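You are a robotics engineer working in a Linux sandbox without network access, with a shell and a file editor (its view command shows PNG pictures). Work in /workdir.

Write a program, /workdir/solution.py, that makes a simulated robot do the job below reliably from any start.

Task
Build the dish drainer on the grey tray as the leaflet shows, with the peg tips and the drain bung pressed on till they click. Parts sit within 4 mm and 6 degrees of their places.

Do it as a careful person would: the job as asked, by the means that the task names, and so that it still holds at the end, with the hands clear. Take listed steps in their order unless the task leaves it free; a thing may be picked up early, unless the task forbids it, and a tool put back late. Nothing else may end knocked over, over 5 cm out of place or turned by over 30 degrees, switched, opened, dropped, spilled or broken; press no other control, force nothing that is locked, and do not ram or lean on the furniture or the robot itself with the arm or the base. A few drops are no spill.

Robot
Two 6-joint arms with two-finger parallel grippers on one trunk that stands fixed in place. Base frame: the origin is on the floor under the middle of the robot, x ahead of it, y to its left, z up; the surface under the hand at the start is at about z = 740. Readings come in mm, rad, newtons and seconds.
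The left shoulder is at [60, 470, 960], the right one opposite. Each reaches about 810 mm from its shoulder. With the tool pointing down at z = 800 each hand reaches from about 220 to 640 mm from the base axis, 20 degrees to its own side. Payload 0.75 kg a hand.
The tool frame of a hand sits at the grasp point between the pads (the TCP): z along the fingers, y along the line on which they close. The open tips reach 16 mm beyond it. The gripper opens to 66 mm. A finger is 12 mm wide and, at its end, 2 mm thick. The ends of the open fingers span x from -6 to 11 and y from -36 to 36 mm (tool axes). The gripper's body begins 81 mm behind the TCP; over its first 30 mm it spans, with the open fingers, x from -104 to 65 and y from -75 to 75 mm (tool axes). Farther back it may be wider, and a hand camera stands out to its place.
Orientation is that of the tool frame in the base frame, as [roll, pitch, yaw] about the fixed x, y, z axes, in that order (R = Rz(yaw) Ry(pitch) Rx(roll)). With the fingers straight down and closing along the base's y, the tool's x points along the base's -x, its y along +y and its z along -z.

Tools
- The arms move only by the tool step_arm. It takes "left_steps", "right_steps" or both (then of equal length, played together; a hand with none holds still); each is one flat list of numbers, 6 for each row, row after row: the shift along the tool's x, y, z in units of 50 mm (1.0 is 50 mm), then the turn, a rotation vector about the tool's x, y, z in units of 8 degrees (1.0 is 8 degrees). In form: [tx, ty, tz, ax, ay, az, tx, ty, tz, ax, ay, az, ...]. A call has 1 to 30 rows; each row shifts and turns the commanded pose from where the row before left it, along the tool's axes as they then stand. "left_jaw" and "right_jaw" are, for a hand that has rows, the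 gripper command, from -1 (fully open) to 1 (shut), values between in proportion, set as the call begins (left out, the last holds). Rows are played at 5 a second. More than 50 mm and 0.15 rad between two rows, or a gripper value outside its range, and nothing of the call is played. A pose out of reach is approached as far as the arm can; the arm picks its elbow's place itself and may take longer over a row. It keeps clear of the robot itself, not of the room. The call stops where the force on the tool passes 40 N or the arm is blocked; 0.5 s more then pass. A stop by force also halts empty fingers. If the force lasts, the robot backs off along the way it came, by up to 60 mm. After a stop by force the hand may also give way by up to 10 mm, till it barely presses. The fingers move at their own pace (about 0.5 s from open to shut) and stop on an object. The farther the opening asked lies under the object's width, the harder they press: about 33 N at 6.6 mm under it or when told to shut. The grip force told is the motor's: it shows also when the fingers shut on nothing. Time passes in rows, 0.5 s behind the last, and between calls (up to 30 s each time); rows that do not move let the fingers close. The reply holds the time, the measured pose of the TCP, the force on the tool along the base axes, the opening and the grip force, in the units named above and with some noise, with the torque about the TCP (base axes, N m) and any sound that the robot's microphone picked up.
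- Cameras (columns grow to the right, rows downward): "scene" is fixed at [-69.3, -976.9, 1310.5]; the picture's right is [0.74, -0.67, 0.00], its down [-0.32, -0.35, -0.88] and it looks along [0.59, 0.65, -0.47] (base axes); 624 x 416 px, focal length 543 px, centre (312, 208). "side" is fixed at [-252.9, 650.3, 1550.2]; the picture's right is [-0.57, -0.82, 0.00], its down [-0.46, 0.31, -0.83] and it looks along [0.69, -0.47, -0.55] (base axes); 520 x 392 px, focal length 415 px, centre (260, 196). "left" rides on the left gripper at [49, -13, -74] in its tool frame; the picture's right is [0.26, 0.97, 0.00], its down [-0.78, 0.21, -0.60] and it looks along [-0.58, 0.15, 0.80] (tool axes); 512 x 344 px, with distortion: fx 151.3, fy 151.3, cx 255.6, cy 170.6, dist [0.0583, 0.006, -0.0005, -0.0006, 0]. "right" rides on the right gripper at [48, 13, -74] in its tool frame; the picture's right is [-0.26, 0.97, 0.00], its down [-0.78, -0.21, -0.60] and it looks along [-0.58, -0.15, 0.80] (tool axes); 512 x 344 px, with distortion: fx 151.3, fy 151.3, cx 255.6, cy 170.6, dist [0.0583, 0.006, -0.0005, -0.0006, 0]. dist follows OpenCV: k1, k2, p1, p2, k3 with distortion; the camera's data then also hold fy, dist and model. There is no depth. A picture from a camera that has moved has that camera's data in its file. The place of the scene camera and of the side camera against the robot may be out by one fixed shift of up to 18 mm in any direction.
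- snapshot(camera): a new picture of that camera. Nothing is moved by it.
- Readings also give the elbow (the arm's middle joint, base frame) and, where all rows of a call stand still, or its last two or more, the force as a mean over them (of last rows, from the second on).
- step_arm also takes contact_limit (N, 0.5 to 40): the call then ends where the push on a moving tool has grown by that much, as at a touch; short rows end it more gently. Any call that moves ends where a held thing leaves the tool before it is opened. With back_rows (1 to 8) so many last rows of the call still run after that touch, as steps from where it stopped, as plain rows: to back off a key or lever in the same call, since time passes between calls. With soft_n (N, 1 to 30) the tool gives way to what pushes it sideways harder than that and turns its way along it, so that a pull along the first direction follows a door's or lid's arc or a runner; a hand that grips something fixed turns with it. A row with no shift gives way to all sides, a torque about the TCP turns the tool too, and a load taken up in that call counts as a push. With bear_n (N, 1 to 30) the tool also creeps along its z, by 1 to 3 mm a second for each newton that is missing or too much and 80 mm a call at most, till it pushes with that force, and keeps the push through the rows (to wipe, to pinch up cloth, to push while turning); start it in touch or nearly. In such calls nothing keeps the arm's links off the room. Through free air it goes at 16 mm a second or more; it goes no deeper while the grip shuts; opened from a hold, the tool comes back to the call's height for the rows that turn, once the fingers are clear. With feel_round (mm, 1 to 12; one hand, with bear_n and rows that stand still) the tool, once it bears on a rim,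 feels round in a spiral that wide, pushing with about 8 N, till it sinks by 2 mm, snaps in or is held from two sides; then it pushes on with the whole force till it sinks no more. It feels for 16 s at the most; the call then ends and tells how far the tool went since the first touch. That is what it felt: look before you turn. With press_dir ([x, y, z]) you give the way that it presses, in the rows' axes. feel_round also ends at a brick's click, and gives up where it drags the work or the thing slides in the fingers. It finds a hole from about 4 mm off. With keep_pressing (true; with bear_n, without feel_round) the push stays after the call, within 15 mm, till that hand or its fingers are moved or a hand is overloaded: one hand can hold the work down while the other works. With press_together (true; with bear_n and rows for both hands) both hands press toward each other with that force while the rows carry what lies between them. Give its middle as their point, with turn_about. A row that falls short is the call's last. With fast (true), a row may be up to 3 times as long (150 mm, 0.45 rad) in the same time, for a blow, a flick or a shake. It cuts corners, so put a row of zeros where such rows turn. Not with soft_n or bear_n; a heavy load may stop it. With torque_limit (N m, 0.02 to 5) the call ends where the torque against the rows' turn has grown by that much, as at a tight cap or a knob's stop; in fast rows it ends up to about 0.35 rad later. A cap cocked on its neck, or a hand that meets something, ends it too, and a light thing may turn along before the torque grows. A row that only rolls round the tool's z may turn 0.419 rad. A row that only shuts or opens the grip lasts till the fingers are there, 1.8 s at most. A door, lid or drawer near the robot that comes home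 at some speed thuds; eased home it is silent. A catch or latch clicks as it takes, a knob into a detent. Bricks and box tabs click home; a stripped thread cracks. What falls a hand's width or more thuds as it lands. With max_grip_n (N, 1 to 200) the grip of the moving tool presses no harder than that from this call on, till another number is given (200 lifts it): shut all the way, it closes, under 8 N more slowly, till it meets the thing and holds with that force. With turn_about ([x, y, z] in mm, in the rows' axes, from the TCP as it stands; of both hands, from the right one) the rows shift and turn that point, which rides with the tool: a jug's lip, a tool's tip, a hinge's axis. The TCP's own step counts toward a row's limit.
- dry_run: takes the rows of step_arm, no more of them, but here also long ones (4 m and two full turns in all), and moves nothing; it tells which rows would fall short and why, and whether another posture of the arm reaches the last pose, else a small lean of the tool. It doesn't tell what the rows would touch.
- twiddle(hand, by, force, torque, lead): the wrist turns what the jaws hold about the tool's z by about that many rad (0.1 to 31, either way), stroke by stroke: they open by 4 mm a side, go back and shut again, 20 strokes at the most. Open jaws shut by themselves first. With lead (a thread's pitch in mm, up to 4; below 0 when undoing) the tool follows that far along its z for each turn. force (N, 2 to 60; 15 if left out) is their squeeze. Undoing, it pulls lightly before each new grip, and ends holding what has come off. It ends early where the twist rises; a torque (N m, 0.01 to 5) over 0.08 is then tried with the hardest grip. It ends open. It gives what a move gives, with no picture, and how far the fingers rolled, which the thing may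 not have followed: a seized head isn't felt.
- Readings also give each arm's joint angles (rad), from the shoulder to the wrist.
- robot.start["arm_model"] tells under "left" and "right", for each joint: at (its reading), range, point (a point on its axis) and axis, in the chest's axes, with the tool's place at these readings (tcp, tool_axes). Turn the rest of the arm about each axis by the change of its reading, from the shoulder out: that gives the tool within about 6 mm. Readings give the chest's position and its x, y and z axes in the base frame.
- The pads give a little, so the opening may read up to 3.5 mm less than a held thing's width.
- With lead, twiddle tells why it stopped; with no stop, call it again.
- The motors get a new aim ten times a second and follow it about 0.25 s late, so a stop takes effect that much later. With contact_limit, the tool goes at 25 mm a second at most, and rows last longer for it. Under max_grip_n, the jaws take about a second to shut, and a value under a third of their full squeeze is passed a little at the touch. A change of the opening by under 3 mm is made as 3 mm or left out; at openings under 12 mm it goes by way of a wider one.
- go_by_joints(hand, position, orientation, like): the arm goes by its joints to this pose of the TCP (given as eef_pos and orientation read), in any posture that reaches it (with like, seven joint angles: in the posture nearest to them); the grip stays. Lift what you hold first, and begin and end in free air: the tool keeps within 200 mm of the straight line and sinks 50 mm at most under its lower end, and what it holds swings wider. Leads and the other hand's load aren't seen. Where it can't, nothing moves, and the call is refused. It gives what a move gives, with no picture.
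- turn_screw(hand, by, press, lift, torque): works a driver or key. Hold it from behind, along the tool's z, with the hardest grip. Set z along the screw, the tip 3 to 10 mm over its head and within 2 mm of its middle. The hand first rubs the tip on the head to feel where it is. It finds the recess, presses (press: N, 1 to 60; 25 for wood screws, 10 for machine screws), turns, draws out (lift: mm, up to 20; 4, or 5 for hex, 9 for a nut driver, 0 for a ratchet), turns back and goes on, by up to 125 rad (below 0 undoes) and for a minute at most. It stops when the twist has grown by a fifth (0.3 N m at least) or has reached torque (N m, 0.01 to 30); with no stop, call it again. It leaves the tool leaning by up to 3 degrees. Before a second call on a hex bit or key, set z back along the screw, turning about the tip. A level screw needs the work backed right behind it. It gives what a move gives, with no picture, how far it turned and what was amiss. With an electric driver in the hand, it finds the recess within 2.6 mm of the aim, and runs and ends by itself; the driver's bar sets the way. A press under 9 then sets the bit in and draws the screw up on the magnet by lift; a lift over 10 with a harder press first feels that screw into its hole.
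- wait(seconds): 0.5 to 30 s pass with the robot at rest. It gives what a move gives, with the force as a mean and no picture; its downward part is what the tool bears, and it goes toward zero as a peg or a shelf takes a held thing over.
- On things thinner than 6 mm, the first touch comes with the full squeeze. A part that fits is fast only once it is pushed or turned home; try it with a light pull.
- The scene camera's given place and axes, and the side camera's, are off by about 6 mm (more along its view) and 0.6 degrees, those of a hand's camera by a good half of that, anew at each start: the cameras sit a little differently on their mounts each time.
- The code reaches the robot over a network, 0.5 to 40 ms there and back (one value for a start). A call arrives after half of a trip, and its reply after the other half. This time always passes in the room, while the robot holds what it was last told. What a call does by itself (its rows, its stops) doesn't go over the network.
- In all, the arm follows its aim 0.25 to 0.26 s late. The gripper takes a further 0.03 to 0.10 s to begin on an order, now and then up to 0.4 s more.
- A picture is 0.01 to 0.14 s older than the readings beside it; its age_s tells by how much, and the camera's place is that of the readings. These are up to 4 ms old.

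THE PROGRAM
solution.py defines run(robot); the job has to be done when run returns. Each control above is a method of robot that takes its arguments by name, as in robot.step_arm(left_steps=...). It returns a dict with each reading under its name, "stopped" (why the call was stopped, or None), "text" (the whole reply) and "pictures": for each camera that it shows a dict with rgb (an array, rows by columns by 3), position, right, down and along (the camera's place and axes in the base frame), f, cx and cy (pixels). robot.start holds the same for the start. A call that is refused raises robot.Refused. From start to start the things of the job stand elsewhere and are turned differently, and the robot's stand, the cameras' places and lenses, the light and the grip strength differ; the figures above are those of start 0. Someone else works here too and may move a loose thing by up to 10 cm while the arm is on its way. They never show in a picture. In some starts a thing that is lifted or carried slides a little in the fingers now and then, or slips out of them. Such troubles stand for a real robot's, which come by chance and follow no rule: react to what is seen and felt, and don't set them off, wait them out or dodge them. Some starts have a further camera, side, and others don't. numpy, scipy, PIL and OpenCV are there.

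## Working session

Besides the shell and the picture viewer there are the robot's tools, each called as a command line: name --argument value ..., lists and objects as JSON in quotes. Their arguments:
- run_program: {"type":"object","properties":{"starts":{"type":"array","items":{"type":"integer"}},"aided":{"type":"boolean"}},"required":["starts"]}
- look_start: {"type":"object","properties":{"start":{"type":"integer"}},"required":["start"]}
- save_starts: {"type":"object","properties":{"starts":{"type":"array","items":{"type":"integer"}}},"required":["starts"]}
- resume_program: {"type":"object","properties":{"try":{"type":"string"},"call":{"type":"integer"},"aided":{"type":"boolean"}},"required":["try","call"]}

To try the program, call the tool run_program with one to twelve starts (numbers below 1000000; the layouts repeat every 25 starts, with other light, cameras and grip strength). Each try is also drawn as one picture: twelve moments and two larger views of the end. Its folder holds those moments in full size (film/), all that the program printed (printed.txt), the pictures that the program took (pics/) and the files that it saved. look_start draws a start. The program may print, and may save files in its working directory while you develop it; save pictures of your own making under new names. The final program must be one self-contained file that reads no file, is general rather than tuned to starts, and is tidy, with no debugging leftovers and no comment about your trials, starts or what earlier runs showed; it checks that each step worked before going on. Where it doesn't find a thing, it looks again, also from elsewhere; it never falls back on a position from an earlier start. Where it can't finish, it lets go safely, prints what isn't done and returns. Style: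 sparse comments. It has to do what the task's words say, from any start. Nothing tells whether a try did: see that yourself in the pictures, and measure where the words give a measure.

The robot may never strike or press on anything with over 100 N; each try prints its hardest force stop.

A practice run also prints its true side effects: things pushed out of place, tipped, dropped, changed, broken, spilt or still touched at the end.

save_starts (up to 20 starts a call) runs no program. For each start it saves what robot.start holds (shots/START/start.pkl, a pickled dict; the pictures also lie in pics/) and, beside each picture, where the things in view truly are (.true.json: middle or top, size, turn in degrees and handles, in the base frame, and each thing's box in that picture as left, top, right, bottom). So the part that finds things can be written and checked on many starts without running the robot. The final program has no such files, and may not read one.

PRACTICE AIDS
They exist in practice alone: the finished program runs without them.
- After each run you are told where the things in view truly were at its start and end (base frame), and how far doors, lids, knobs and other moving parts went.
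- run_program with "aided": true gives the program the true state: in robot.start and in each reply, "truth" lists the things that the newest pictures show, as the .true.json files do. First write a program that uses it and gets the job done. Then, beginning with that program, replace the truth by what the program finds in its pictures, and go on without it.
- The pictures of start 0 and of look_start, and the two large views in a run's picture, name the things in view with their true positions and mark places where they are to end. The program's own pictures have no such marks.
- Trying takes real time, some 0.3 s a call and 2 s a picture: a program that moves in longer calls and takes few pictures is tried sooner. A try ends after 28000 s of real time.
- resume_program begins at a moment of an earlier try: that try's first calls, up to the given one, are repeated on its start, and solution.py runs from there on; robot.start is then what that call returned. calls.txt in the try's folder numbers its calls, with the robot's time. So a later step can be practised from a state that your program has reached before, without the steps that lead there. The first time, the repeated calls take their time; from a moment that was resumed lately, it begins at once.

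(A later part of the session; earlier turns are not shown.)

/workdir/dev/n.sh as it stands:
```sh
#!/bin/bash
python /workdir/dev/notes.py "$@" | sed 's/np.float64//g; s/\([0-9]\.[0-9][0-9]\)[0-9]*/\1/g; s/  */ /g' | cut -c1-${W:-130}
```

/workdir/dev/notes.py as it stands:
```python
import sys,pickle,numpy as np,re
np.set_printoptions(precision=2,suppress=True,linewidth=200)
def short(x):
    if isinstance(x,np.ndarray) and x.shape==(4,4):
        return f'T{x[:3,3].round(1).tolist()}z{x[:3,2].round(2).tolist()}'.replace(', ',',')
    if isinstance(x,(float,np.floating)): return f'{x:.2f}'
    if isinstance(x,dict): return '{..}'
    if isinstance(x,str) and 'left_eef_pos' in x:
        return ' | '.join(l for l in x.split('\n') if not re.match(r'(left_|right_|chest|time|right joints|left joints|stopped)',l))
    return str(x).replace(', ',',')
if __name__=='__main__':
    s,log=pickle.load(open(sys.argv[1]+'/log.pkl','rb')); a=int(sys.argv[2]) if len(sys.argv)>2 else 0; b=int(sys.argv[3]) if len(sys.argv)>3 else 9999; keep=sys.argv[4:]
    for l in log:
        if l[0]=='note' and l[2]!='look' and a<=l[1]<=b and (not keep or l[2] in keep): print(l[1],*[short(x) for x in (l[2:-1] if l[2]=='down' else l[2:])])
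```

```bash
cd /workdir; cat dev/src/i_plan.py
```

```text
PLAY = 13.0
BACK = pose(-EZ * 45)
BADLY, NEVER = 25, 1e3
CRUISE_Z = 850
WAYS = [(pose([EZ * up, -EZ * back]), wanted, most) for up, back, wanted, most in (
    (0, 0, 5, NEVER), (0, 20, 7, NEVER), (20, 0, 10, NEVER), (0, 45, 12, NEVER), (60, 0, 18, 4), (50, 45, 18, 4))]


@functools.lru_cache(None)
def hand_solid(opening):
    return Solid(hand_parts(opening))


def blindness(arm, kind, grip):
    """How far out, in mm, the foot of a thing that is held so may still be after a look."""
    marks, mount, pinch = SHAPES[kind].marks, arm.camera.local, EZ * grip.depth
    back = inv(grip.T @ mount)
    seen, pixels, normals, weight, _ = arm.lens.trace(marks, back)
    weight *= ~hidden(0 * EZ, seen, hand_parts(grip.width, inv(mount), 2)[1:] + [placed(kind, back, -0.3)])
    push = arm.lens.pushes(seen, pixels, normals) @ mount[:3, :3].T
    rows = np.hstack([push, cross(carry(mount, seen) - pinch, push)])
    rows -= weight @ rows / (weight.sum() + 3)
    cov = inv(np.diag(1 / np.square([2, 0.5, 2, 0.04, 0.06, 0.04])) + rows.T * weight @ rows / 1.6 ** 2)
    feet = carry(inv(grip.T), marks[marks[:, 2] < 1, :3][::4]) - pinch
    moves = [grip.T[:2, :3] @ np.hstack([np.eye(3), cross(np.eye(3), foot).T]) for foot in feet]
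    return np.sqrt(max(np.trace(move @ cov @ move.T) for move in moves))


def clumsiness(arm, kind, grip):
    """The cost of a grip for fitting a thing: its foot has to be seen, and a push must not turn it in the fingers."""
    if 'rail' in kind:
        return 0
    lever = norm(carry(grip.T, EZ * grip.depth)[:2])
    eye = (grip.T @ arm.camera.local)[:3, 3]
    blind = min(12 * max(blindness(arm, kind, grip) - 1.25, 0) ** 2, 30)
    if kind == 'hoop':  # best seen from high over the near leg and a little aside; from far aside the legs mirror the rail
        blind += 0.22 * max(abs(eye[0]) - 70, 0) + 0.15 * np.clip(150 - eye[2], 0, 70)
        blind += 5 * max(1 - abs(eye[1]) / 26, 0) + min(70 * max(abs(eye[1]) / max(eye[2], 1) - 0.27, 0), 15)
    return blind + (lever / 22) ** 2 + 8 * max(0.8 - unit(eye)[2], 0) * (kind in SNAPPING)


def slippage(arm):
    """The cost of how far the held thing has slid and turned in the fingers."""
    thing, pinch = arm.held, pose(EZ * arm.grip.depth)
    point = inv(thing.local) @ pinch
    shift, turn = offset(arm.grip.T @ pinch, point)
    by_the_top = thing.kind in SNAPPING and point[2, 3] > thing.shape.marks[:, 2].max()
    return ((norm(shift) / 6) ** 2 + (norm(turn) / 0.15) ** 2) * ('rail' not in thing.kind) + BADLY * by_the_top


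@functools.lru_cache(None)
def usual_clumsiness(arm, kind):
    return [clumsiness(arm, kind, grip) for grip in GRIPS[kind]]


def make_grips(kind, depth, spots, rolls, leans, plays=(PLAY,)):
    """Ways to pinch a thing. A spot is a point, the axis round which the hand may roll, the width there and a cost."""
    grips, body = [], Solid([placed(kind, pose())])
    for (point, axis, width, cost), roll, lean, play in itertools.product(spots, rolls, leans, plays):
        T = pose(point, np.multiply(axis, roll * DEG)) @ pose(turn=EY * lean * DEG) @ DOWN @ pose(-EZ * depth)
        opening = min(width + play, OPEN)
        if min(body.gap(hand_solid(opening), T @ pose(-EZ * back)) for back in (0, 15)) > 1.5 and body.gap(hand_solid(width), T) > -1:
            slant = min(abs(lean), 180 - abs(lean))
            cost += (PLAY - play) / 3 + (slant / (45 if kind in SNAPPING else 60)) ** 2 + max(lean, 0) / 60 * (lean < 90) + (kind == 'hoop') * (roll / 35) ** 2
            grips.append(SimpleNamespace(T=T, width=width, opening=opening, cost=cost, depth=depth))
    return grips


def round_grips(kind, depth, *spots):
    return make_grips(kind, depth, [(EZ * z, EX, width, cost) for z, width, cost in spots], [0], range(-165, 181, 15),
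                      (PLAY, PLAY / 2) if kind in SNAPPING else (PLAY,))


def rail_grips(kind, width, height):
    return [grip for depth, cost in ((9, 0), (13, 1), (17.5, 2.5)) for grip in make_grips(
        kind, depth, [((x, 0, height / 2), EX, width, cost + (x / 45) ** 2) for x in (0, -30, 30, -60, 60)],
        (0, 90, 180, 270), range(-45, 46, 15))]


def hoop_grips():
    """The hand may roll round a straight part of the wire; on a bend the pads would twist the hoop into their own plane."""
    bar = [((x, 0, 88), EX, 6, abs(x) / 18) for x in (0, -18, 18, 9)]
    bends = [((41.2 * side, 0, 81.2), unit(EX - EZ * side), 6, 1.5) for side in (1, -1)]
    legs, shins = ([((48 * side, 0, z), EZ, 6, cost) for side in (1, -1)] for z, cost in ((56, 1.5), (25, 3)))
    return [grip for depth, spots, rolls, leans in (
        (7, bar[:3], range(-60, 61, 20), range(-75, 76, 15)), (7, bar[2:], (-50, -40, -30, -20, 20, 30, 40, 50), (-23, -8)),
        (7, bar[::2] + bar[3:], (-50, -30, 30, 50), (-15, 0)), (7, bends, [0], range(-75, 76, 10)),
        (7, legs, range(-60, 61, 15), (-75, -60, -45, -35, -25, 25, 35, 45, 60, 75)),
        (14.8, bar[:3] + bends + legs + shins, (-90, 90), range(-45, 46, 15)),
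        (12, bar[:3], (-110, -70, 70, 110), (-30, 0, 30))) for grip in make_grips('hoop', depth, spots, rolls, leans)]


GRIPS = {'hoop rail': rail_grips('hoop rail', 22, 22), 'peg rail': rail_grips('peg rail', 26, 24), 'hoop': hoop_grips(),
         'peg': round_grips('peg', 9, (102, 12, 0.8), (72, 12, 0.4), (44, 12, 0)) + round_grips('peg', 12, (85, 12, 3), (50, 12, 3)),
         'tip': round_grips('tip', 11, (8, 20, 0), (11, 20, 0.6)), 'bung': round_grips('bung', 11.5, (17.5, 12, 0), (7, 24, 3)),
         'cup': round_grips('cup', 8, (56, 56, 0), (40, 56, 0.3)), 'strainer': round_grips('strainer', 11, (84, 16, 0)),
         'tray': make_grips('tray', 12, [((x, y, 12), EX, 4, abs(x) / 100) for x in range(-130, 131, 52) for y in (-108, 108)], [0], (-25, 0, 25))}
TURNS = {kind: pose(turn=EZ * np.linspace(0, FULL, 24 if kind in ROUND + ('peg',) else 2, endpoint=False)[:, None]) for kind in GRIPS}
MEETINGS = pose(np.array(list(itertools.product((340, 420), (-50, 0, 50), (950, 1010))))[np.arange(900) % 12],
                Rotation.random(900, random_state=1).as_rotvec())
MAT_SPOTS = np.array([(x, y, 0.0) for x in range(-215, 40, 35) for y in range(-700, 100, 35)])
HOLDER_SPOTS = np.array([(-87, y, 22.0) for y in (-70, 0, 70)])
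QUARTERS = about(2, np.arange(4) * np.pi / 2)
STOPS = {kind: [(T, T) for T in QUARTERS[:1 + ('rail' in kind)] @ ways[0][0]] for kind, ways in RESTS.items()}  # as let go, as it then lies
for snapping in SNAPPING:
    STOPS[snapping] += [(T, T) for T in QUARTERS @ RESTS[snapping][-1][0]] + [(T, pose()) for T in QUARTERS @ lying(snapping, EX * 30 * DEG)]
STANDPOINTS = np.array([(bearing, slope, distance, bearing + turn, lean) for bearing, slope, distance, turn, lean in itertools.product(
    range(0, 360, 20), (12, 26, 40), (140, 180, 230, 290), (-25, 0, 25), (25, 45, 65)) if 55 < slope + lean < 95])
SIGHTS = np.array([hand_pose(0 * EZ, 0, 90 - slope, bearing)[:3, 2] * distance for bearing, slope, distance, _, _ in STANDPOINTS])
GAZES = np.array([hand_pose(0 * EZ, yaw, lean, yaw) for _, _, _, yaw, lean in STANDPOINTS])


def nearest_turn(thing, T):
    """The turn about its own axis that leaves a thing as it is and brings pose T nearest to its pose."""
    yaw = np.arctan2(*(inv(T) @ thing.T)[1::-1, 0])
    return pose(turn=EZ * (yaw if len(TURNS[thing.kind]) > 2 else np.pi * np.round(yaw / np.pi)))


def strain(arm, tools):
    """How awkward tool poses are for an arm; NEVER if it cannot take them."""
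    links = arm.links
    q = links.solve(tools)
    reach = norm(tools[..., :3, 3] - tools[..., :3, 2] * links.palm - links.shoulder)
    spare = np.minimum(q - links.low, links.high - q).min(-1)
    cost = (np.maximum(reach - 520, 0) / 60) ** 2 + (np.maximum(0.55 - spare, 0) / 0.35) ** 2 + 0.1 * q[..., 3] ** 2 + 0.04 * q[..., 5] ** 2
    cost += (np.maximum(reach - 585, 0) / 6) ** 2 + (np.maximum(0.22 - spare, 0) / 0.05) ** 2
    return np.where((reach < 597) & (spare > 0.1), cost, NEVER)


def loaded(arm, opening):
    return Solid(hand_parts(opening) + ([placed(arm.held.kind, arm.held.local)] if arm.held else []))


def present_grip(arm):
    return SimpleNamespace(**{**vars(arm.grip), 'T': inv(arm.held.local)})


def crowding(gap, wanted=5, most=NEVER):
    return most if gap < 1.2 else 1.25 * max(1 - gap / wanted, 0) ** 2


def raised(T, height):
    return pose(EZ * height) @ T


class Planner(World):
    """Finds grips, hand-overs and routes that keep clear of everything."""

    def __init__(self, robot):
        super().__init__(robot)
        self.whim, self.worn = 0, collections.Counter()  # added costs, so that a failed plan is not made again

    def scene(self, arm=None, without=()):
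        """All that the arm could touch; with no arm, all but the hands and their loads."""
        loads = [a.held for a in self.arms if arm in (a, None)]
        things = [t for t in self.things if t.margin < 0 and t not in loads and t not in without and not t.lost]
        hands = [part for other in self.arms if arm not in (other, None) for part in other.parts()]
        return Solid(things + hands + [placed('room', self.mat.T), placed('stand', pose())])

    def offers(self, arm, thing, T, rise, grips=None, besides=0):
        """For each grip on the thing at pose T: what it costs the arm, besides other costs, and the tool's best pose."""
        grips, scene = grips or GRIPS[thing.kind], self.scene(without=[thing])
        tools = T @ TURNS[thing.kind] @ np.array([grip.T for grip in grips])[:, None]
        awkward = np.max([strain(arm, t) for t in (tools, tools @ BACK, raised(tools, rise))], 0) + NEVER * (tools[..., 2, 2] > -0.2)
        awkward += np.reshape(besides, (-1, 1))
        costs, best = np.full(len(grips), NEVER), tools[:, 0].copy()
        light = Solid(t for t in self.known([thing]) if t.parent is self.mat and t.kind in ROUND and norm(middle(t) - T[:3, 3]) < 120)
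        for i, grip in enumerate(grips):
            for j in np.argsort(awkward[i]):
                tool, cost = tools[i, j], awkward[i, j]
                if cost >= costs[i]:
                    break
                for way, wanted, most in WAYS:
                    if cost < costs[i]:
                        cost += crowding(scene.gap(hand_solid(grip.opening), way[0] @ tool @ way[1]), wanted, most)
                if cost < costs[i] and len(light.probes):
                    ways = ((grip.opening, 20), (grip.opening, 0), (grip.width, 0))
                    cost += 7 * crowding(min(light.gap(hand_solid(opening), tool @ pose(-EZ * back)) for opening, back in ways), 10, 1.25)
                if cost < costs[i]:
                    costs[i], best[i] = cost, tool
        return costs + [grip.cost + self.worn[arm, id(grip)] for grip in grips] + self.whim * self.random.random(len(grips)), best

    def passes(self, kind, giver, holds, giving, taking):
        """Yields hand-overs, cheapest pairs of grips first: cost, the giver's grip's number, and how the thing is passed."""
        grips, turns, scene = GRIPS[kind], TURNS[kind][::1 + (len(TURNS[kind]) > 2)], self.scene()
        taker = self.other(giver)
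        mine, theirs = np.argsort(giving)[:min((giving < NEVER).sum(), 140)], np.argsort(taking)[:min((taking < NEVER).sum(), 60)]
        if not len(mine) or not len(theirs):
            return
        between = inv(np.array([holds[i].T for i in mine]))[:, None, None] @ turns @ np.array([grips[k].T for k in theirs])[:, None]
        costs = giving[mine, None, None] + taking[theirs, None] + 2 * np.maximum(between[..., 2, 2] + 0.3, 0) ** 2
        costs += NEVER * (between[..., 2, 2] > 0.5)
        for flat in np.argsort(costs, axis=None)[:min((costs < NEVER).sum(), 3000)]:
            at = np.unravel_index(flat, costs.shape)
            i, k = mine[at[0]], theirs[at[1]]
            gap = hand_solid(holds[i].opening).gap(hand_solid(grips[k].opening), between[at])
            if gap < 3:
                continue
            first = MEETINGS @ pose(-between[at][:3, 3] / 2)
            second = first @ between[at]
            awkward = sum(np.maximum(strain(arm, t), strain(arm, t @ BACK)) for arm, t in ((giver, first), (taker, second)))
            awkward += 0.5 * (1 - (first @ inv(holds[i].T))[:, 2, 2])
            for j in np.argsort(awkward)[:min((awkward < NEVER).sum(), 4)]:
                load = Solid(hand_parts(OPEN) + [placed(kind, inv(holds[i].T))])
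                if min(scene.gap(load, first[j]), scene.gap(hand_solid(OPEN), second[j])) > 25:
                    passing = SimpleNamespace(taker=taker, grip=grips[k], giving=first[j], taking=second[j])
                    yield costs[at] + awkward[j] + max(14 - gap, 0) ** 2 / 60, i, passing
                    break

    def plan(self, thing, goal, rise):
        """The cheapest way to get the thing to the goal: who takes it how, and a first hand-over or stop if needed."""
        setting = {arm: self.offers(arm, thing, goal, rise, None, usual_clumsiness(arm, thing.kind))[0] for arm in self.arms}
        holder = next((arm for arm in self.arms if arm.held is thing), None)
        starts = [SimpleNamespace(arm=holder, grips=[present_grip(holder)], costs=np.zeros(1), tools=[holder.T])] if holder else [
            SimpleNamespace(arm=arm, grips=GRIPS[thing.kind], costs=costs, tools=tools)
            for arm in self.arms for costs, tools in [self.offers(arm, thing, thing.T, 30)] if costs.min() < NEVER]
        best = SimpleNamespace(cost=NEVER)
        for enough, ways in ((0, self.straight), (5, self.passed), (9, self.relayed), (20, self.passed_twice), (40, self.cleared)):
            for start in starts if best.cost > enough else ():
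                for cost, i, more in ways(thing, start, goal, rise, setting):
                    if cost < best.cost:
                        best = SimpleNamespace(cost=cost, arm=start.arm, grip=start.grips[i], tool=start.tools[i], **more)
        return best if best.cost < NEVER else None

    def straight(self, thing, start, goal, rise, setting):
        arm, onward = start.arm, setting[start.arm]
        if arm.held:
            worry = clumsiness(arm, thing.kind, arm.grip) + 12 * arm.misses + (slippage(arm) if slippage(arm) < BADLY else NEVER)
            onward = self.offers(arm, thing, goal, rise, start.grips, worry)[0]
        yield (start.costs + onward).min(), np.argmin(start.costs + onward), {}

    def passed(self, thing, start, goal, rise, setting):
        other = self.other(start.arm)
        if thing.kind not in ('tip', 'bung'):
            for cost, i, passing in itertools.islice(self.passes(thing.kind, start.arm, start.grips, start.costs, setting[other]), 20):
                yield cost + 3, i, dict(passing=passing)

    def passed_twice(self, thing, start, goal, rise, setting):
        own = np.array([grip.cost for grip in GRIPS[thing.kind]])
        if thing.kind not in ('tip', 'bung'):
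            for cost, i, passing in itertools.islice(self.passes(thing.kind, start.arm, start.grips, start.costs, own), 12):
                for back in itertools.islice(self.passes(thing.kind, passing.taker, [passing.grip], np.zeros(1), setting[start.arm]), 1):
                    yield cost + back[0] + 6, i, dict(passing=passing)

    def spots(self, thing):
        """Places on the mat and on the packing block, and the room that the thing would have round it at each."""
        low, high = carry(self.mat.T, MAT_SPOTS), carry(self.holder.T, HOLDER_SPOTS)
        others = Solid(self.known([thing]))
        room = np.r_[others.distance(low + EZ * 3), Solid(self.known([thing, self.holder])).distance(high + EZ * 3)]
        spots = np.vstack([low, high])
        return spots, np.minimum(room, 0.7 * others.distance(spots + EZ * 75)) - norm(np.ptp(thing.shape.probes[:, :2], axis=0)) / 2

    def free_stops(self, thing, arms, stops):
        """Yields for each spot, the best for these arms first, those of the stops there that are clear of all else."""
        spots, room = self.spots(thing)
        far = np.max([norm(spots - arm.links.shoulder) for arm in arms], 0).clip(480) - room.clip(max=60) + 150 * (room < 25)
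        others, body = Solid(self.known([thing]) + [placed('stand', pose())]), Solid([placed(thing.kind, pose())])
        for j in np.argsort(far):
            bearing = np.arctan2(*(spots[j] - arms[-1].links.shoulder)[1::-1]) if thing.kind in ROUND else 0
            free = [(T, rest) for T, rest in pose(spots[j], EZ * bearing) @ np.array(stops)
                    if room[j] > 25 or (others.gap(body, T) > 15 and self.on_mat(carry(T, body.probes[:, :3])).min() > 0)]
            if free:
                yield free

    def relayed(self, thing, start, goal, rise, setting):
        """Ways that lay the thing down at a free spot, from where either arm goes on."""
        for taker in [arm for arm in self.arms if setting[arm].min() < NEVER and thing.kind not in ('hoop', 'peg')]:
            for T, rest in sum(itertools.islice(self.free_stops(thing, [start.arm, taker], STOPS[thing.kind]), 3), []):
                costs = self.offers(start.arm, thing, T, 30, start.grips, start.costs)[0]
                if costs.min() < NEVER:
                    onward = self.offers(taker, thing, rest, 30, None, setting[taker])[0]
                    yield costs.min() + onward.min() + 4 + 3 * (T != rest).any(), np.argmin(costs), dict(stop=T, rest=rest)

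    def cleared(self, thing, start, goal, rise, setting):
        """Ways that only get the thing out into the open, and as upright as can be."""
        stops = [(T, T) for rest, _ in RESTS[thing.kind] for T in about(2, np.arange(6) * FULL / 6) @ rest]
        for T, _ in sum(itertools.islice(self.free_stops(thing, [start.arm], stops), 2 * (min(map(min, setting.values())) < NEVER)), []):
            costs = self.offers(start.arm, thing, T, 30, start.grips, start.costs)[0]
            yield costs.min() + 40 - 5 * T[2, 2], np.argmin(costs), dict(stop=T, rest=T)

    def hardship(self, thing, goal, rise):
        """The least that it costs either arm to hold the thing at the goal."""
        return min(self.offers(arm, thing, goal, rise)[0].min() for arm in self.arms)

    def haul(self, thing, seat, rise):
        """A way to slide the tray, within a little of its place, that makes a seat on it much easier to reach, or None."""
        tray, local, load = self.tray, self.tray.local, self.family([self.tray])
        others, best = Solid(self.known(load) + [placed('stand', pose())]), SimpleNamespace(cost=min(self.hardship(thing, seat(), rise), 50) - 2)
        for arm in self.arms if best.cost > 6 else ():
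            costs, tools = self.offers(arm, tray, tray.T, 30)
            way = unit((arm.links.shoulder - seat()[:3, 3]) * [1, 1, 0])
            for far, turn in itertools.product((0, 20, 34), range(-20, 21, 10)):
                move = pose(way * far) @ self.tray_place @ pose(turn=EZ * turn * DEG) @ inv(tray.T)
                hauling = costs + strain(arm, move @ tools)
                i = np.argmin(hauling)
                body = Solid(load + hand_parts(OPEN / 2, tools[i]))
                if hauling[i] < NEVER and min(others.gap(body, blend(pose(), move, share)) for share in (0.5, 1)) > min(others.gap(body, pose()) - 1, 10):
                    tray.local = inv(self.mat.T) @ move @ tray.T
                    cost = self.hardship(thing, seat(), rise) + (hauling[i] + far / 20 + abs(turn) / 8) / 4
                    tray.local = local
                    if cost < best.cost:
                        best = SimpleNamespace(cost=cost, arm=arm, grip=GRIPS['tray'][i], tool=tools[i], move=move)
        return best if hasattr(best, 'arm') else None

    def side_view(self, arm):
        """The pose from which the other hand best sees the foot of what the arm holds move along the arm's own line of sight."""
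        viewer, thing, scene = self.other(arm), arm.held, self.scene()
        point, holding = carry(thing.T, EZ * 8), Solid(arm.parts() + [thing])
        across = unit(np.cross(thing.T[:3, 2], point - arm.camera.T[:3, 3]))
        blind = np.cross(across, thing.T[:3, 2])
        tools = pose(point - SIGHTS) @ GAZES @ pose(-viewer.camera.local[:3, 3])
        awkward, hope = 0.4 * strain(viewer, tools), (dot(SIGHTS, SIGHTS) / 150 / (np.abs(SIGHTS @ across) + 1)) ** 2
        least, best, view = 14, None, copy.copy(viewer.lens)
        for i in np.argsort(awkward + hope)[:300]:
            if awkward[i] + hope[i] < least and min(scene.gap(hand_solid(OPEN), tools[i]), holding.gap(hand_solid(OPEN), tools[i]) - 12) > 22:
                view.camera, view.blockers = SimpleNamespace(T=tools[i] @ viewer.camera.local), arm.parts(4) + hand_parts(OPEN, tools[i], 3)[1:]
                marks = self.visible(view, [thing])[thing]
                seen, pixels, normals, weight, _ = view.trace(marks, inv(view.camera.T) @ thing.T)
                weight *= (marks[:, 2] < 40) * (view.pushes(seen, pixels, normals) @ (blind @ view.camera.T[:3, :3])) ** 2
                shows = weight.sum() if thing.kind in ROUND + ('peg',) else 2 * min(weight @ (marks[:, 0] * side > 0) for side in (1, -1))
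                cost = awkward[i] + hope[i] + 3 / (shows + 0.01)
                if cost < least:
                    least, best = cost, tools[i]
        return best

    def route(self, arm, goal, opening, care):
        """Joint angles that lead the hand and its load to the goal's, clear of the scene, or None."""
        body, scene, links = loaded(arm, opening), self.scene(arm), arm.links
        ends = links.tool(np.array([arm.q, goal]))
        room = [min(scene.gap(body, T), 25) for T in ends]

        def lowest(tools):
            return (carry(tools, body.probes[:, :3])[..., 2] - body.probes[:, 3]).min(-1)

        def clear(path):
            tools = links.tool(np.array(path))
            away = norm(tools[:, :3, 3] - ends[:, None, :3, 3])
            aside = norm(tools[:, :2, 3] - ends[:, None, :2, 3])
            high = lowest(tools) > np.minimum((lowest(ends)[:, None] + 0.7 * care * aside - 25).min(0), CRUISE_Z)
            needed = np.minimum((np.array(room)[:, None] + 0.2 * care * (away - 25).clip(0) - 3).min(0), 6 + 16 * care)
            return high.all() and all(scene.gap(body, T) > least for T, least in zip(tools, needed))

        def stops(T, q):
            vias = [(up + back, arm.nearest(raised(T, up) @ pose(-EZ * back)))
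                    for up, back in ((50, 0), (40, 50), (100, 0), (90, 70), (160, 30), (140, 120), (230, 100))]
            vias += [(200 + 500 * lift, q - np.eye(6)[1] * lift) for lift in (0.2, 0.45)]
            return [(0, q)] + [(cost, via) for cost, via in vias if strain(arm, links.tool(via)) < NEVER and clear(arm.swing(q, via, 15))]

        if clear(arm.swing(arm.q, goal, 15)):
            return arm.swing(arm.q, goal)
        pairs = itertools.product(stops(ends[0], arm.q), stops(ends[1], goal))
        for (_, a), (_, b) in sorted(pairs, key=lambda pair: pair[0][0] + pair[1][0])[1:]:
            if clear(arm.swing(a, b, 15)):
                return [q for start, end in ((arm.q, a), (a, b), (b, goal)) if start is not end for q in arm.swing(start, end)]
```

```bash
cd /workdir; cat dev/s3.py dev/rp.py dev/redo.py dev/ov.py dev/ov2.py dev/exp/log.py dev/exp/e3.py dev/lib.py dev/ed.py
```

```text
"""Survey offline + phantom scores."""
from rp import *
def survey(run):
    r=Replay(run,60); w=Builder(r); out=[]; M=[]
    def confirm(t,v): t.lost=False; return True
    w.confirm=confirm; w.locate=lambda t:False
    _f=w.find
    def find(t,m,*a):
        q=_f(t,m,*a); M.append(m); out.append(f"{t.kind[:5]}:{q:.2f}({t.T[0,3]:.0f},{t.T[1,3]:.0f},{t.T[2,3]-w.mat.T[2,3]:.0f})"+f"@{np.degrees(np.arccos(t.T[2,2].clip(-1,1))):.0f}"*int(t.T[2,2]<.995)); return q
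    w.find=find; t0=time.time()
    try:
        w.survey(); out.append('\n      phantoms'); m=M[-1]
        for k in LOOSE: t=w.unseen(k); find(t,m); w.things.remove(t)
    except End as e: out.append(f'end {e}')
    print(run[5:].replace('start',''),*out,f'| {time.time()-t0:.0f}s',flush=True); return w
if __name__=='__main__':
    for run in sys.argv[1:]: survey('runs/'+run)
"""Replay(run,limit): serves the logged replies in order."""
from ov import *
class End(BaseException): pass
class Refused(Exception): pass
class Replay:
    Refused=Refused
    def __init__(s,run,limit=1e9):
        s.start,log=loadlog(run); s.calls=[l for l in log if l[0] in('call','refused')]; s.n=0; s.limit=limit; s.run=run
    def __getattr__(s,name):
        def f(**k):
            if s.n>=min(s.limit,len(s.calls)) or s.calls[s.n][2]!=name: raise End(s.n)
            l=s.calls[s.n]; s.n+=1
            if l[0]=='refused': raise Refused(l[4])
            r=dict(l[4])
            if r.get('pictures'): r['pictures']={n:decode(p) for n,p in r['pictures'].items()}
            return r
        return f
if __name__=='__main__':
    import cProfile,pstats,resource
    r=Replay(sys.argv[1],int(sys.argv[2])); w=Builder(r); pr=cProfile.Profile(); pr.enable()
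    w.trace=lambda *a: a[0] in('surveyed','released') and print(a[0],r.n,round(time.process_time()),resource.getrusage(0).ru_maxrss//1000,'MB')
    try: w.build()
    except End as e: print('end',e)
    pr.disable(); print(resource.getrusage(0).ru_maxrss//1000,'MB',time.process_time())
    import io; b=io.StringIO(); pstats.Stats(pr,stream=b).sort_stats('cumtime').print_stats(42); print('\n'.join(l.replace('/workdir/dev/src/','')[:110] for l in b.getvalue().split('\n')[6:] if l))
"""world_at(run,n): the map as logged at the last look before call n (poses only); views_at: frozen views."""
from ov import *
CACHE={}
def load(run):
    if run not in CACHE: CACHE.clear(); CACHE[run]=looks(run)
    return CACHE[run]
def world_at(run,n):
    s,log,L=load(run)
    class R:
        start=s
        def snapshot(self,camera): return s
    w=Builder(R()); del w.things[4:]; st=L[max(k for k in L if k<=n)][2]
    for a in w.arms:
        d=st['arms'][a.hand]; a.errors=np.r_[d['bias'],np.zeros(6)]
        a.read([l[4] for l in log if l[0]=='call' and l[1]<=n and 'left_width' in l[4]][-1]); a.camera.local=inv(d['T'])@d['camera']
    for (k,T,m,sh),lost in list(zip(st['things'],st['lost']))[4:]:
        if k in('bench','mat'): t=w.mat=Thing(w,'mat',None,T,[0]*6)
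        else: t=Thing(w,k,w.mat,inv(w.mat.T)@T,[1,1,1,.01,.01,.01]); t.lost=lost
    if not w.parts('holder'): Thing(w,'holder',w.mat,pose(),[0]*6)
    w.holder,w.tray=w.parts('holder')[0],w.parts('tray')[0]
    for a in w.arms:
        d=st['arms'][a.hand]
        if d['held'] is not None: t=a.held=w.things[d['held']]; t.attach(a,inv(d['T'])@t.T,[1,1,1,.01,.01,.01])
    w.missing=set(); w.log=log
    return w
def views_at(run,ns,w,freeze=False):
    L=load(run)[2]; out=[]
    for n in ns:
        pic,hand,st,_=L[n]; v=View(decode(pic),Fixture(w.mat,st['arms'][hand]['camera'])); v.size=np.array([512,344]); i=0 if hand=='left' else 2
        v.fingers=[SimpleNamespace(kind=k,T=T,margin=1.5,shape=SHAPES[k]) for k,T,_,_ in st['things'][i:i+2]]; out.append(w.freeze(v) if freeze else v)
    return out
def crop(w,v,t,r=40,size=200,dots=True):
    u=np.clip(v.project(carry(inv(v.camera.T),middle(t))).astype(int),r,v.size-r-1)
    return cv2.resize(overlay(w,v,3,[t] if dots else [w.mat],(u[0]-r,u[1]-r,u[0]+r,u[1]+r)),(size,size),interpolation=cv2.INTER_AREA)
import sys; sys.path.insert(0,'/workdir/dev')
from lib import *
def loadlog(run):
    s,log=pickle.load(open(run+'/log.pkl','rb')); F=[f for f in sorted(glob.glob(run+'/pics/*.png'),key=lambda f:int(os.path.basename(f).split('_')[0])) if '/000_' not in f]
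    for l in log:
        for p in (l[4].get('pictures') or {}).values() if l[0]=='call' else ():
            if isinstance(p['rgb'],int): p['rgb']=F[p['rgb']]
    return s,log
def looks(run):
    s,log=loadlog(run); pic=None; out={}
    for l in log:
        if l[0]=='call' and l[4].get('pictures'): pic=list(l[4]['pictures'].values())[0]
        if l[0]=='note' and l[2]=='look': out[l[1]]=(pic,l[3],l[4],l[5])
    return s,log,out
def decode(pic): return {**pic,'rgb':cv2.imread(pic['rgb'])[...,::-1].copy() if isinstance(pic['rgb'],str) else cv2.imdecode(pic['rgb'],1)}
def draw(pic,hand,st,z=2,crop=(80,0,440,220),dots=True):
    c=Chart(); v=View(decode(pic),SimpleNamespace(T=st['arms'][hand]['camera']))
    for k,T,m,sh in st['things']:
        t=Thing(c,k,None,T,[1]*6); t.margin=1.5 if 'finger' in k else -.3
    im=cv2.resize(v.rgb,None,fx=z,fy=z,interpolation=cv2.INTER_CUBIC)
    if dots:
      for t,m in c.visible(v,c.things).items():
        _,u,n,w,_=v.trace(m,inv(v.camera.T)@t.T)
        for p in u[w>0]: cv2.circle(im,tuple(int(k) for k in np.rint(((p+.5)*z-.5)*8)),4+z,(255,0,255),-1,cv2.LINE_AA,3)
    return im[crop[1]*z:crop[3]*z,crop[0]*z:crop[2]*z]
if __name__=='__main__':
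    s,log,L=looks(sys.argv[1]); ns=[max(k for k in L if k<=int(a.rstrip('r'))) for a in sys.argv[2:]]
    sheet([draw(*L[n][:3],dots=not a.endswith('r')) for n,a in zip(ns,sys.argv[2:])],2 if len(ns)<7 else 3,'dev/v/a.png',labels=ns)
import sys; sys.path.insert(0,'/workdir/dev')
from ov import *
ims=[];lab=[]
for a in sys.argv[1:]:
    r,n=a.split(':'); s,log,L=looks(glob.glob('runs/'+r.replace('_','_start'))[0]); d=not n.endswith('r'); n=max(k for k in L if k<=int(n.rstrip('r')))
    ims.append(draw(*L[n][:3],z=2,crop=(0,0,512,230) if os.environ.get("F") else (70,0,440,210),dots=d)); lab.append(a)
sheet(ims,2,'dev/v/a.png',labels=lab)
import pickle, time, sys, traceback
cv2.setNumThreads(1)
class Stop(BaseException): pass
class Tap:
    """Wraps the robot and records all."""
    def __init__(s,robot): s.r=robot; s.start=robot.start; s.log=[]; s.n=s.pics=0; s.Refused=robot.Refused; s.t0=time.time(); s.setbacks=[]
    def __getattr__(s,name):
        def f(**k):
            s.n+=1
            try: r=getattr(s.r,name)(**k)
            except s.Refused as e: s.log.append(('refused',s.n,name,k,str(e))); raise
            c=dict(r); c.pop('truth',None)
            if c.get('pictures'):
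                c['pictures']={n:{**p,'rgb':s.pics} for n,p in c['pictures'].items()}; s.pics+=1
            s.log.append(('call',s.n,name,k,c)); return r
        return f
    def note(s,*a):
        s.log.append(('note',s.n)+a)
        if a[0]=='setback': s.setbacks.append(a[1])
        if a[0] in('setback','plan') and (len(s.setbacks)>=14 or s.n>1700 or time.time()-s.t0>3900): raise Stop
    def dump(s): pickle.dump((s.start,s.log),open('log.pkl','wb'))
def state(w):
    return dict(things=[(t.kind,t.T,t.match,t.shown) for t in w.things],lost=[t.lost for t in w.things],cpu=time.process_time(),arms={a.hand:dict(T=a.T,q=a.q,bias=a.bias,camera=a.camera.T,aim=a.aim,width=a.width,held=None if a.held is None else w.things.index(a.held)) for a in w.arms})
def plain(x):
    if isinstance(x,Arm): return x.hand
    if isinstance(x,SimpleNamespace): return {k:plain(v) for k,v in vars(x).items()}
    return x
def after(cls,name):
    def deco(g):
        f=getattr(cls,name)
        def h(s,*a,**k): r=f(s,*a,**k); g(s,r,*a,**k); return r
        setattr(cls,name,h)
    return deco
Builder.trace=lambda s,*a: s.robot.note(*map(plain,a))
@after(Mover,'look')
def _(s,v,arm,*u): s.trace('look',arm.hand,state(s),[s.things.index(t) for t in u])
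@after(World,'find')
def _(s,q,t,m,*a): s.trace('find',t.kind,s.things.index(t),q,t.T,len(m.views))
@after(Fitting,'hover')
def _(s,r,aside,*a): s.world.trace('near',aside,s.miss(),quality([s.thing]))
@after(Arm,'advance')
def _(a,r,*x):
    f=sys._getframe(2); L=f.f_locals
    if f.f_code.co_name=='sink': a.world.trace('down',L['height'],L['self'].miss(),a.force,a.width)
    if f.f_code.co_name=='press': a.world.trace('push',L['force'],a.T[:3,3]-L['T'][:3,3],a.force,a.width,r['text'])
@after(Fitting,'stands')
def _(s,r): s.world.trace('seated',s.thing.kind,s.miss(),r,quality([s.thing]))
@after(Planner,'side_view')
def _(s,r,arm): s.trace('side',None if r is None else r[:3,3])
@after(Planner,'plan')
def _(s,r,t,*a): r and s.trace('plan',t.kind,r)
@after(Planner,'haul')
def _(s,r,*a): r and s.trace('plan','tray',r)
@after(Builder,'fit_in')
def _(s,r,arm,t,step): s.trace('released',step.kind,t.T[:3,3]-s.seat(step)[:3,3],quality([t]),t.shown,t in s.clicked)
@after(Builder,'recheck')
def _(s,r,step,t): s.trace('rechecked',step.kind,t.T[:3,3]-s.seat(step)[:3,3],t.lost)
@after(Builder,'inspect')
def _(s,r): s.trace('inspected')
@after(Builder,'list_steps')
def _(s,r): s.trace('surveyed')
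def catching(name):
    f=getattr(Builder,name)
    def h(s,*a):
        try: return f(s,*a)
        except Exception as e:
            if not isinstance(e,Setback): s.trace('error',traceback.format_exc())
            s.trace('setback',str(e)); raise
    setattr(Builder,name,h)
for _n in ('attempt','recover','inspect','review','survey'): catching(_n)
_run=run
def run(robot):
    tap=Tap(robot); W=[]; init=Builder.__init__
    Builder.__init__=lambda s,r: (W.append(s),init(s,r))[1]
    try: _run(tap)
    except Stop: print('stopped early')
    tap.log.append(('note',tap.n,'end',state(W[0]))); tap.dump(); print('done',sum(s.part is not None for s in W[0].steps),'setbacks',len(tap.setbacks),'calls',tap.n,'cpu',round(time.process_time()),'wall',round(time.time()-tap.t0))
import glob,os,sys,pickle,time
os.environ.setdefault('OMP_NUM_THREADS','1'); os.environ.setdefault('OPENBLAS_NUM_THREADS','1')
sys.path.insert(0,'/workdir/dev')
for _f in sorted(glob.glob('/workdir/dev/src/*.py')): exec(compile(open(_f).read(),_f,'exec'))
from show import sheet
np.set_printoptions(precision=2,suppress=True,linewidth=170)
def overlay(chart,view,z=2,things=None,crop=None):
    im=cv2.resize(view.rgb,None,fx=z,fy=z,interpolation=cv2.INTER_CUBIC)
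    for t,m in chart.visible(view,things or chart.things).items():
        _,u,n,w,_=view.trace(m,inv(view.camera.T)@t.T)
        for p in u[w>0]: cv2.circle(im,tuple(int(k) for k in np.rint(((p+.5)*z-.5)*8)),5+z,(255,0,255),-1,cv2.LINE_AA,3)
    return im if crop is None else im[crop[1]*z:crop[3]*z,crop[0]*z:crop[2]*z]
def sub(f,a,b):
    import glob
    p=f if '/' in f else glob.glob('/workdir/dev/src/'+f+'*.py')[0]; s=open(p).read(); assert s.count(a)==1,(f,s.count(a),a); open(p,'w').write(s.replace(a,b))
```

```bash
cd /workdir; W=150 bash dev/n.sh runs/018_start204 0 330 plan setback find surveyed | head -40; python dev/ov2.py 018_204:92r 018_204:92 018_204:96r 018_204:96 018_209:59r 018_209:61 018_210:60r 018_210:64r
```

```text
39 find tray 15 0.88 T[463.9,-211.7,751.3]z[-0.0,-0.0,1.0] 16
39 find cup 16 0.86 T[616.0,-627.2,751.9]z[-0.01,0.02,1.0] 16
39 find strainer 17 0.93 T[305.8,-351.7,751.8]z[-0.0,0.0,1.0] 16
39 find peg rail 18 0.98 T[460.0,-531.2,752.0]z[0.0,0.0,1.0] 16
39 find hoop rail 19 0.98 T[461.5,-407.1,763.1]z[-0.01,-1.0,0.0] 16
39 find hoop rail 20 0.95 T[460.1,-474.0,753.0]z[0.0,0.03,1.0] 16
39 find tip 21 1.01 T[314.0,197.0,751.8]z[0.0,-0.0,1.0] 16
43 find tip 21 0.97 T[313.1,196.9,751.7]z[-0.0,0.0,1.0] 2
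43 find tip 22 1.00 T[328.8,72.6,751.8]z[-0.0,0.0,1.0] 16
47 find tip 22 0.96 T[328.0,73.0,751.1]z[-0.0,0.01,1.0] 2
47 find tip 23 0.98 T[319.7,-21.0,751.9]z[-0.0,-0.0,1.0] 16
52 find tip 23 0.92 T[319.7,-20.8,752.8]z[-0.03,-0.01,1.0] 2
52 find bung 24 0.98 T[278.2,-511.1,753.8]z[-0.68,0.73,-0.01] 16
56 find bung 24 0.88 T[278.5,-510.9,754.2]z[-0.67,0.74,-0.01] 2
56 surveyed
56 plan hoop rail {..}
88 plan hoop rail {..}
118 plan hoop rail {..}
135 plan hoop rail {..}
227 setback the hoop rail did not go in
231 plan hoop rail {..}
246 plan hoop rail {..}
```

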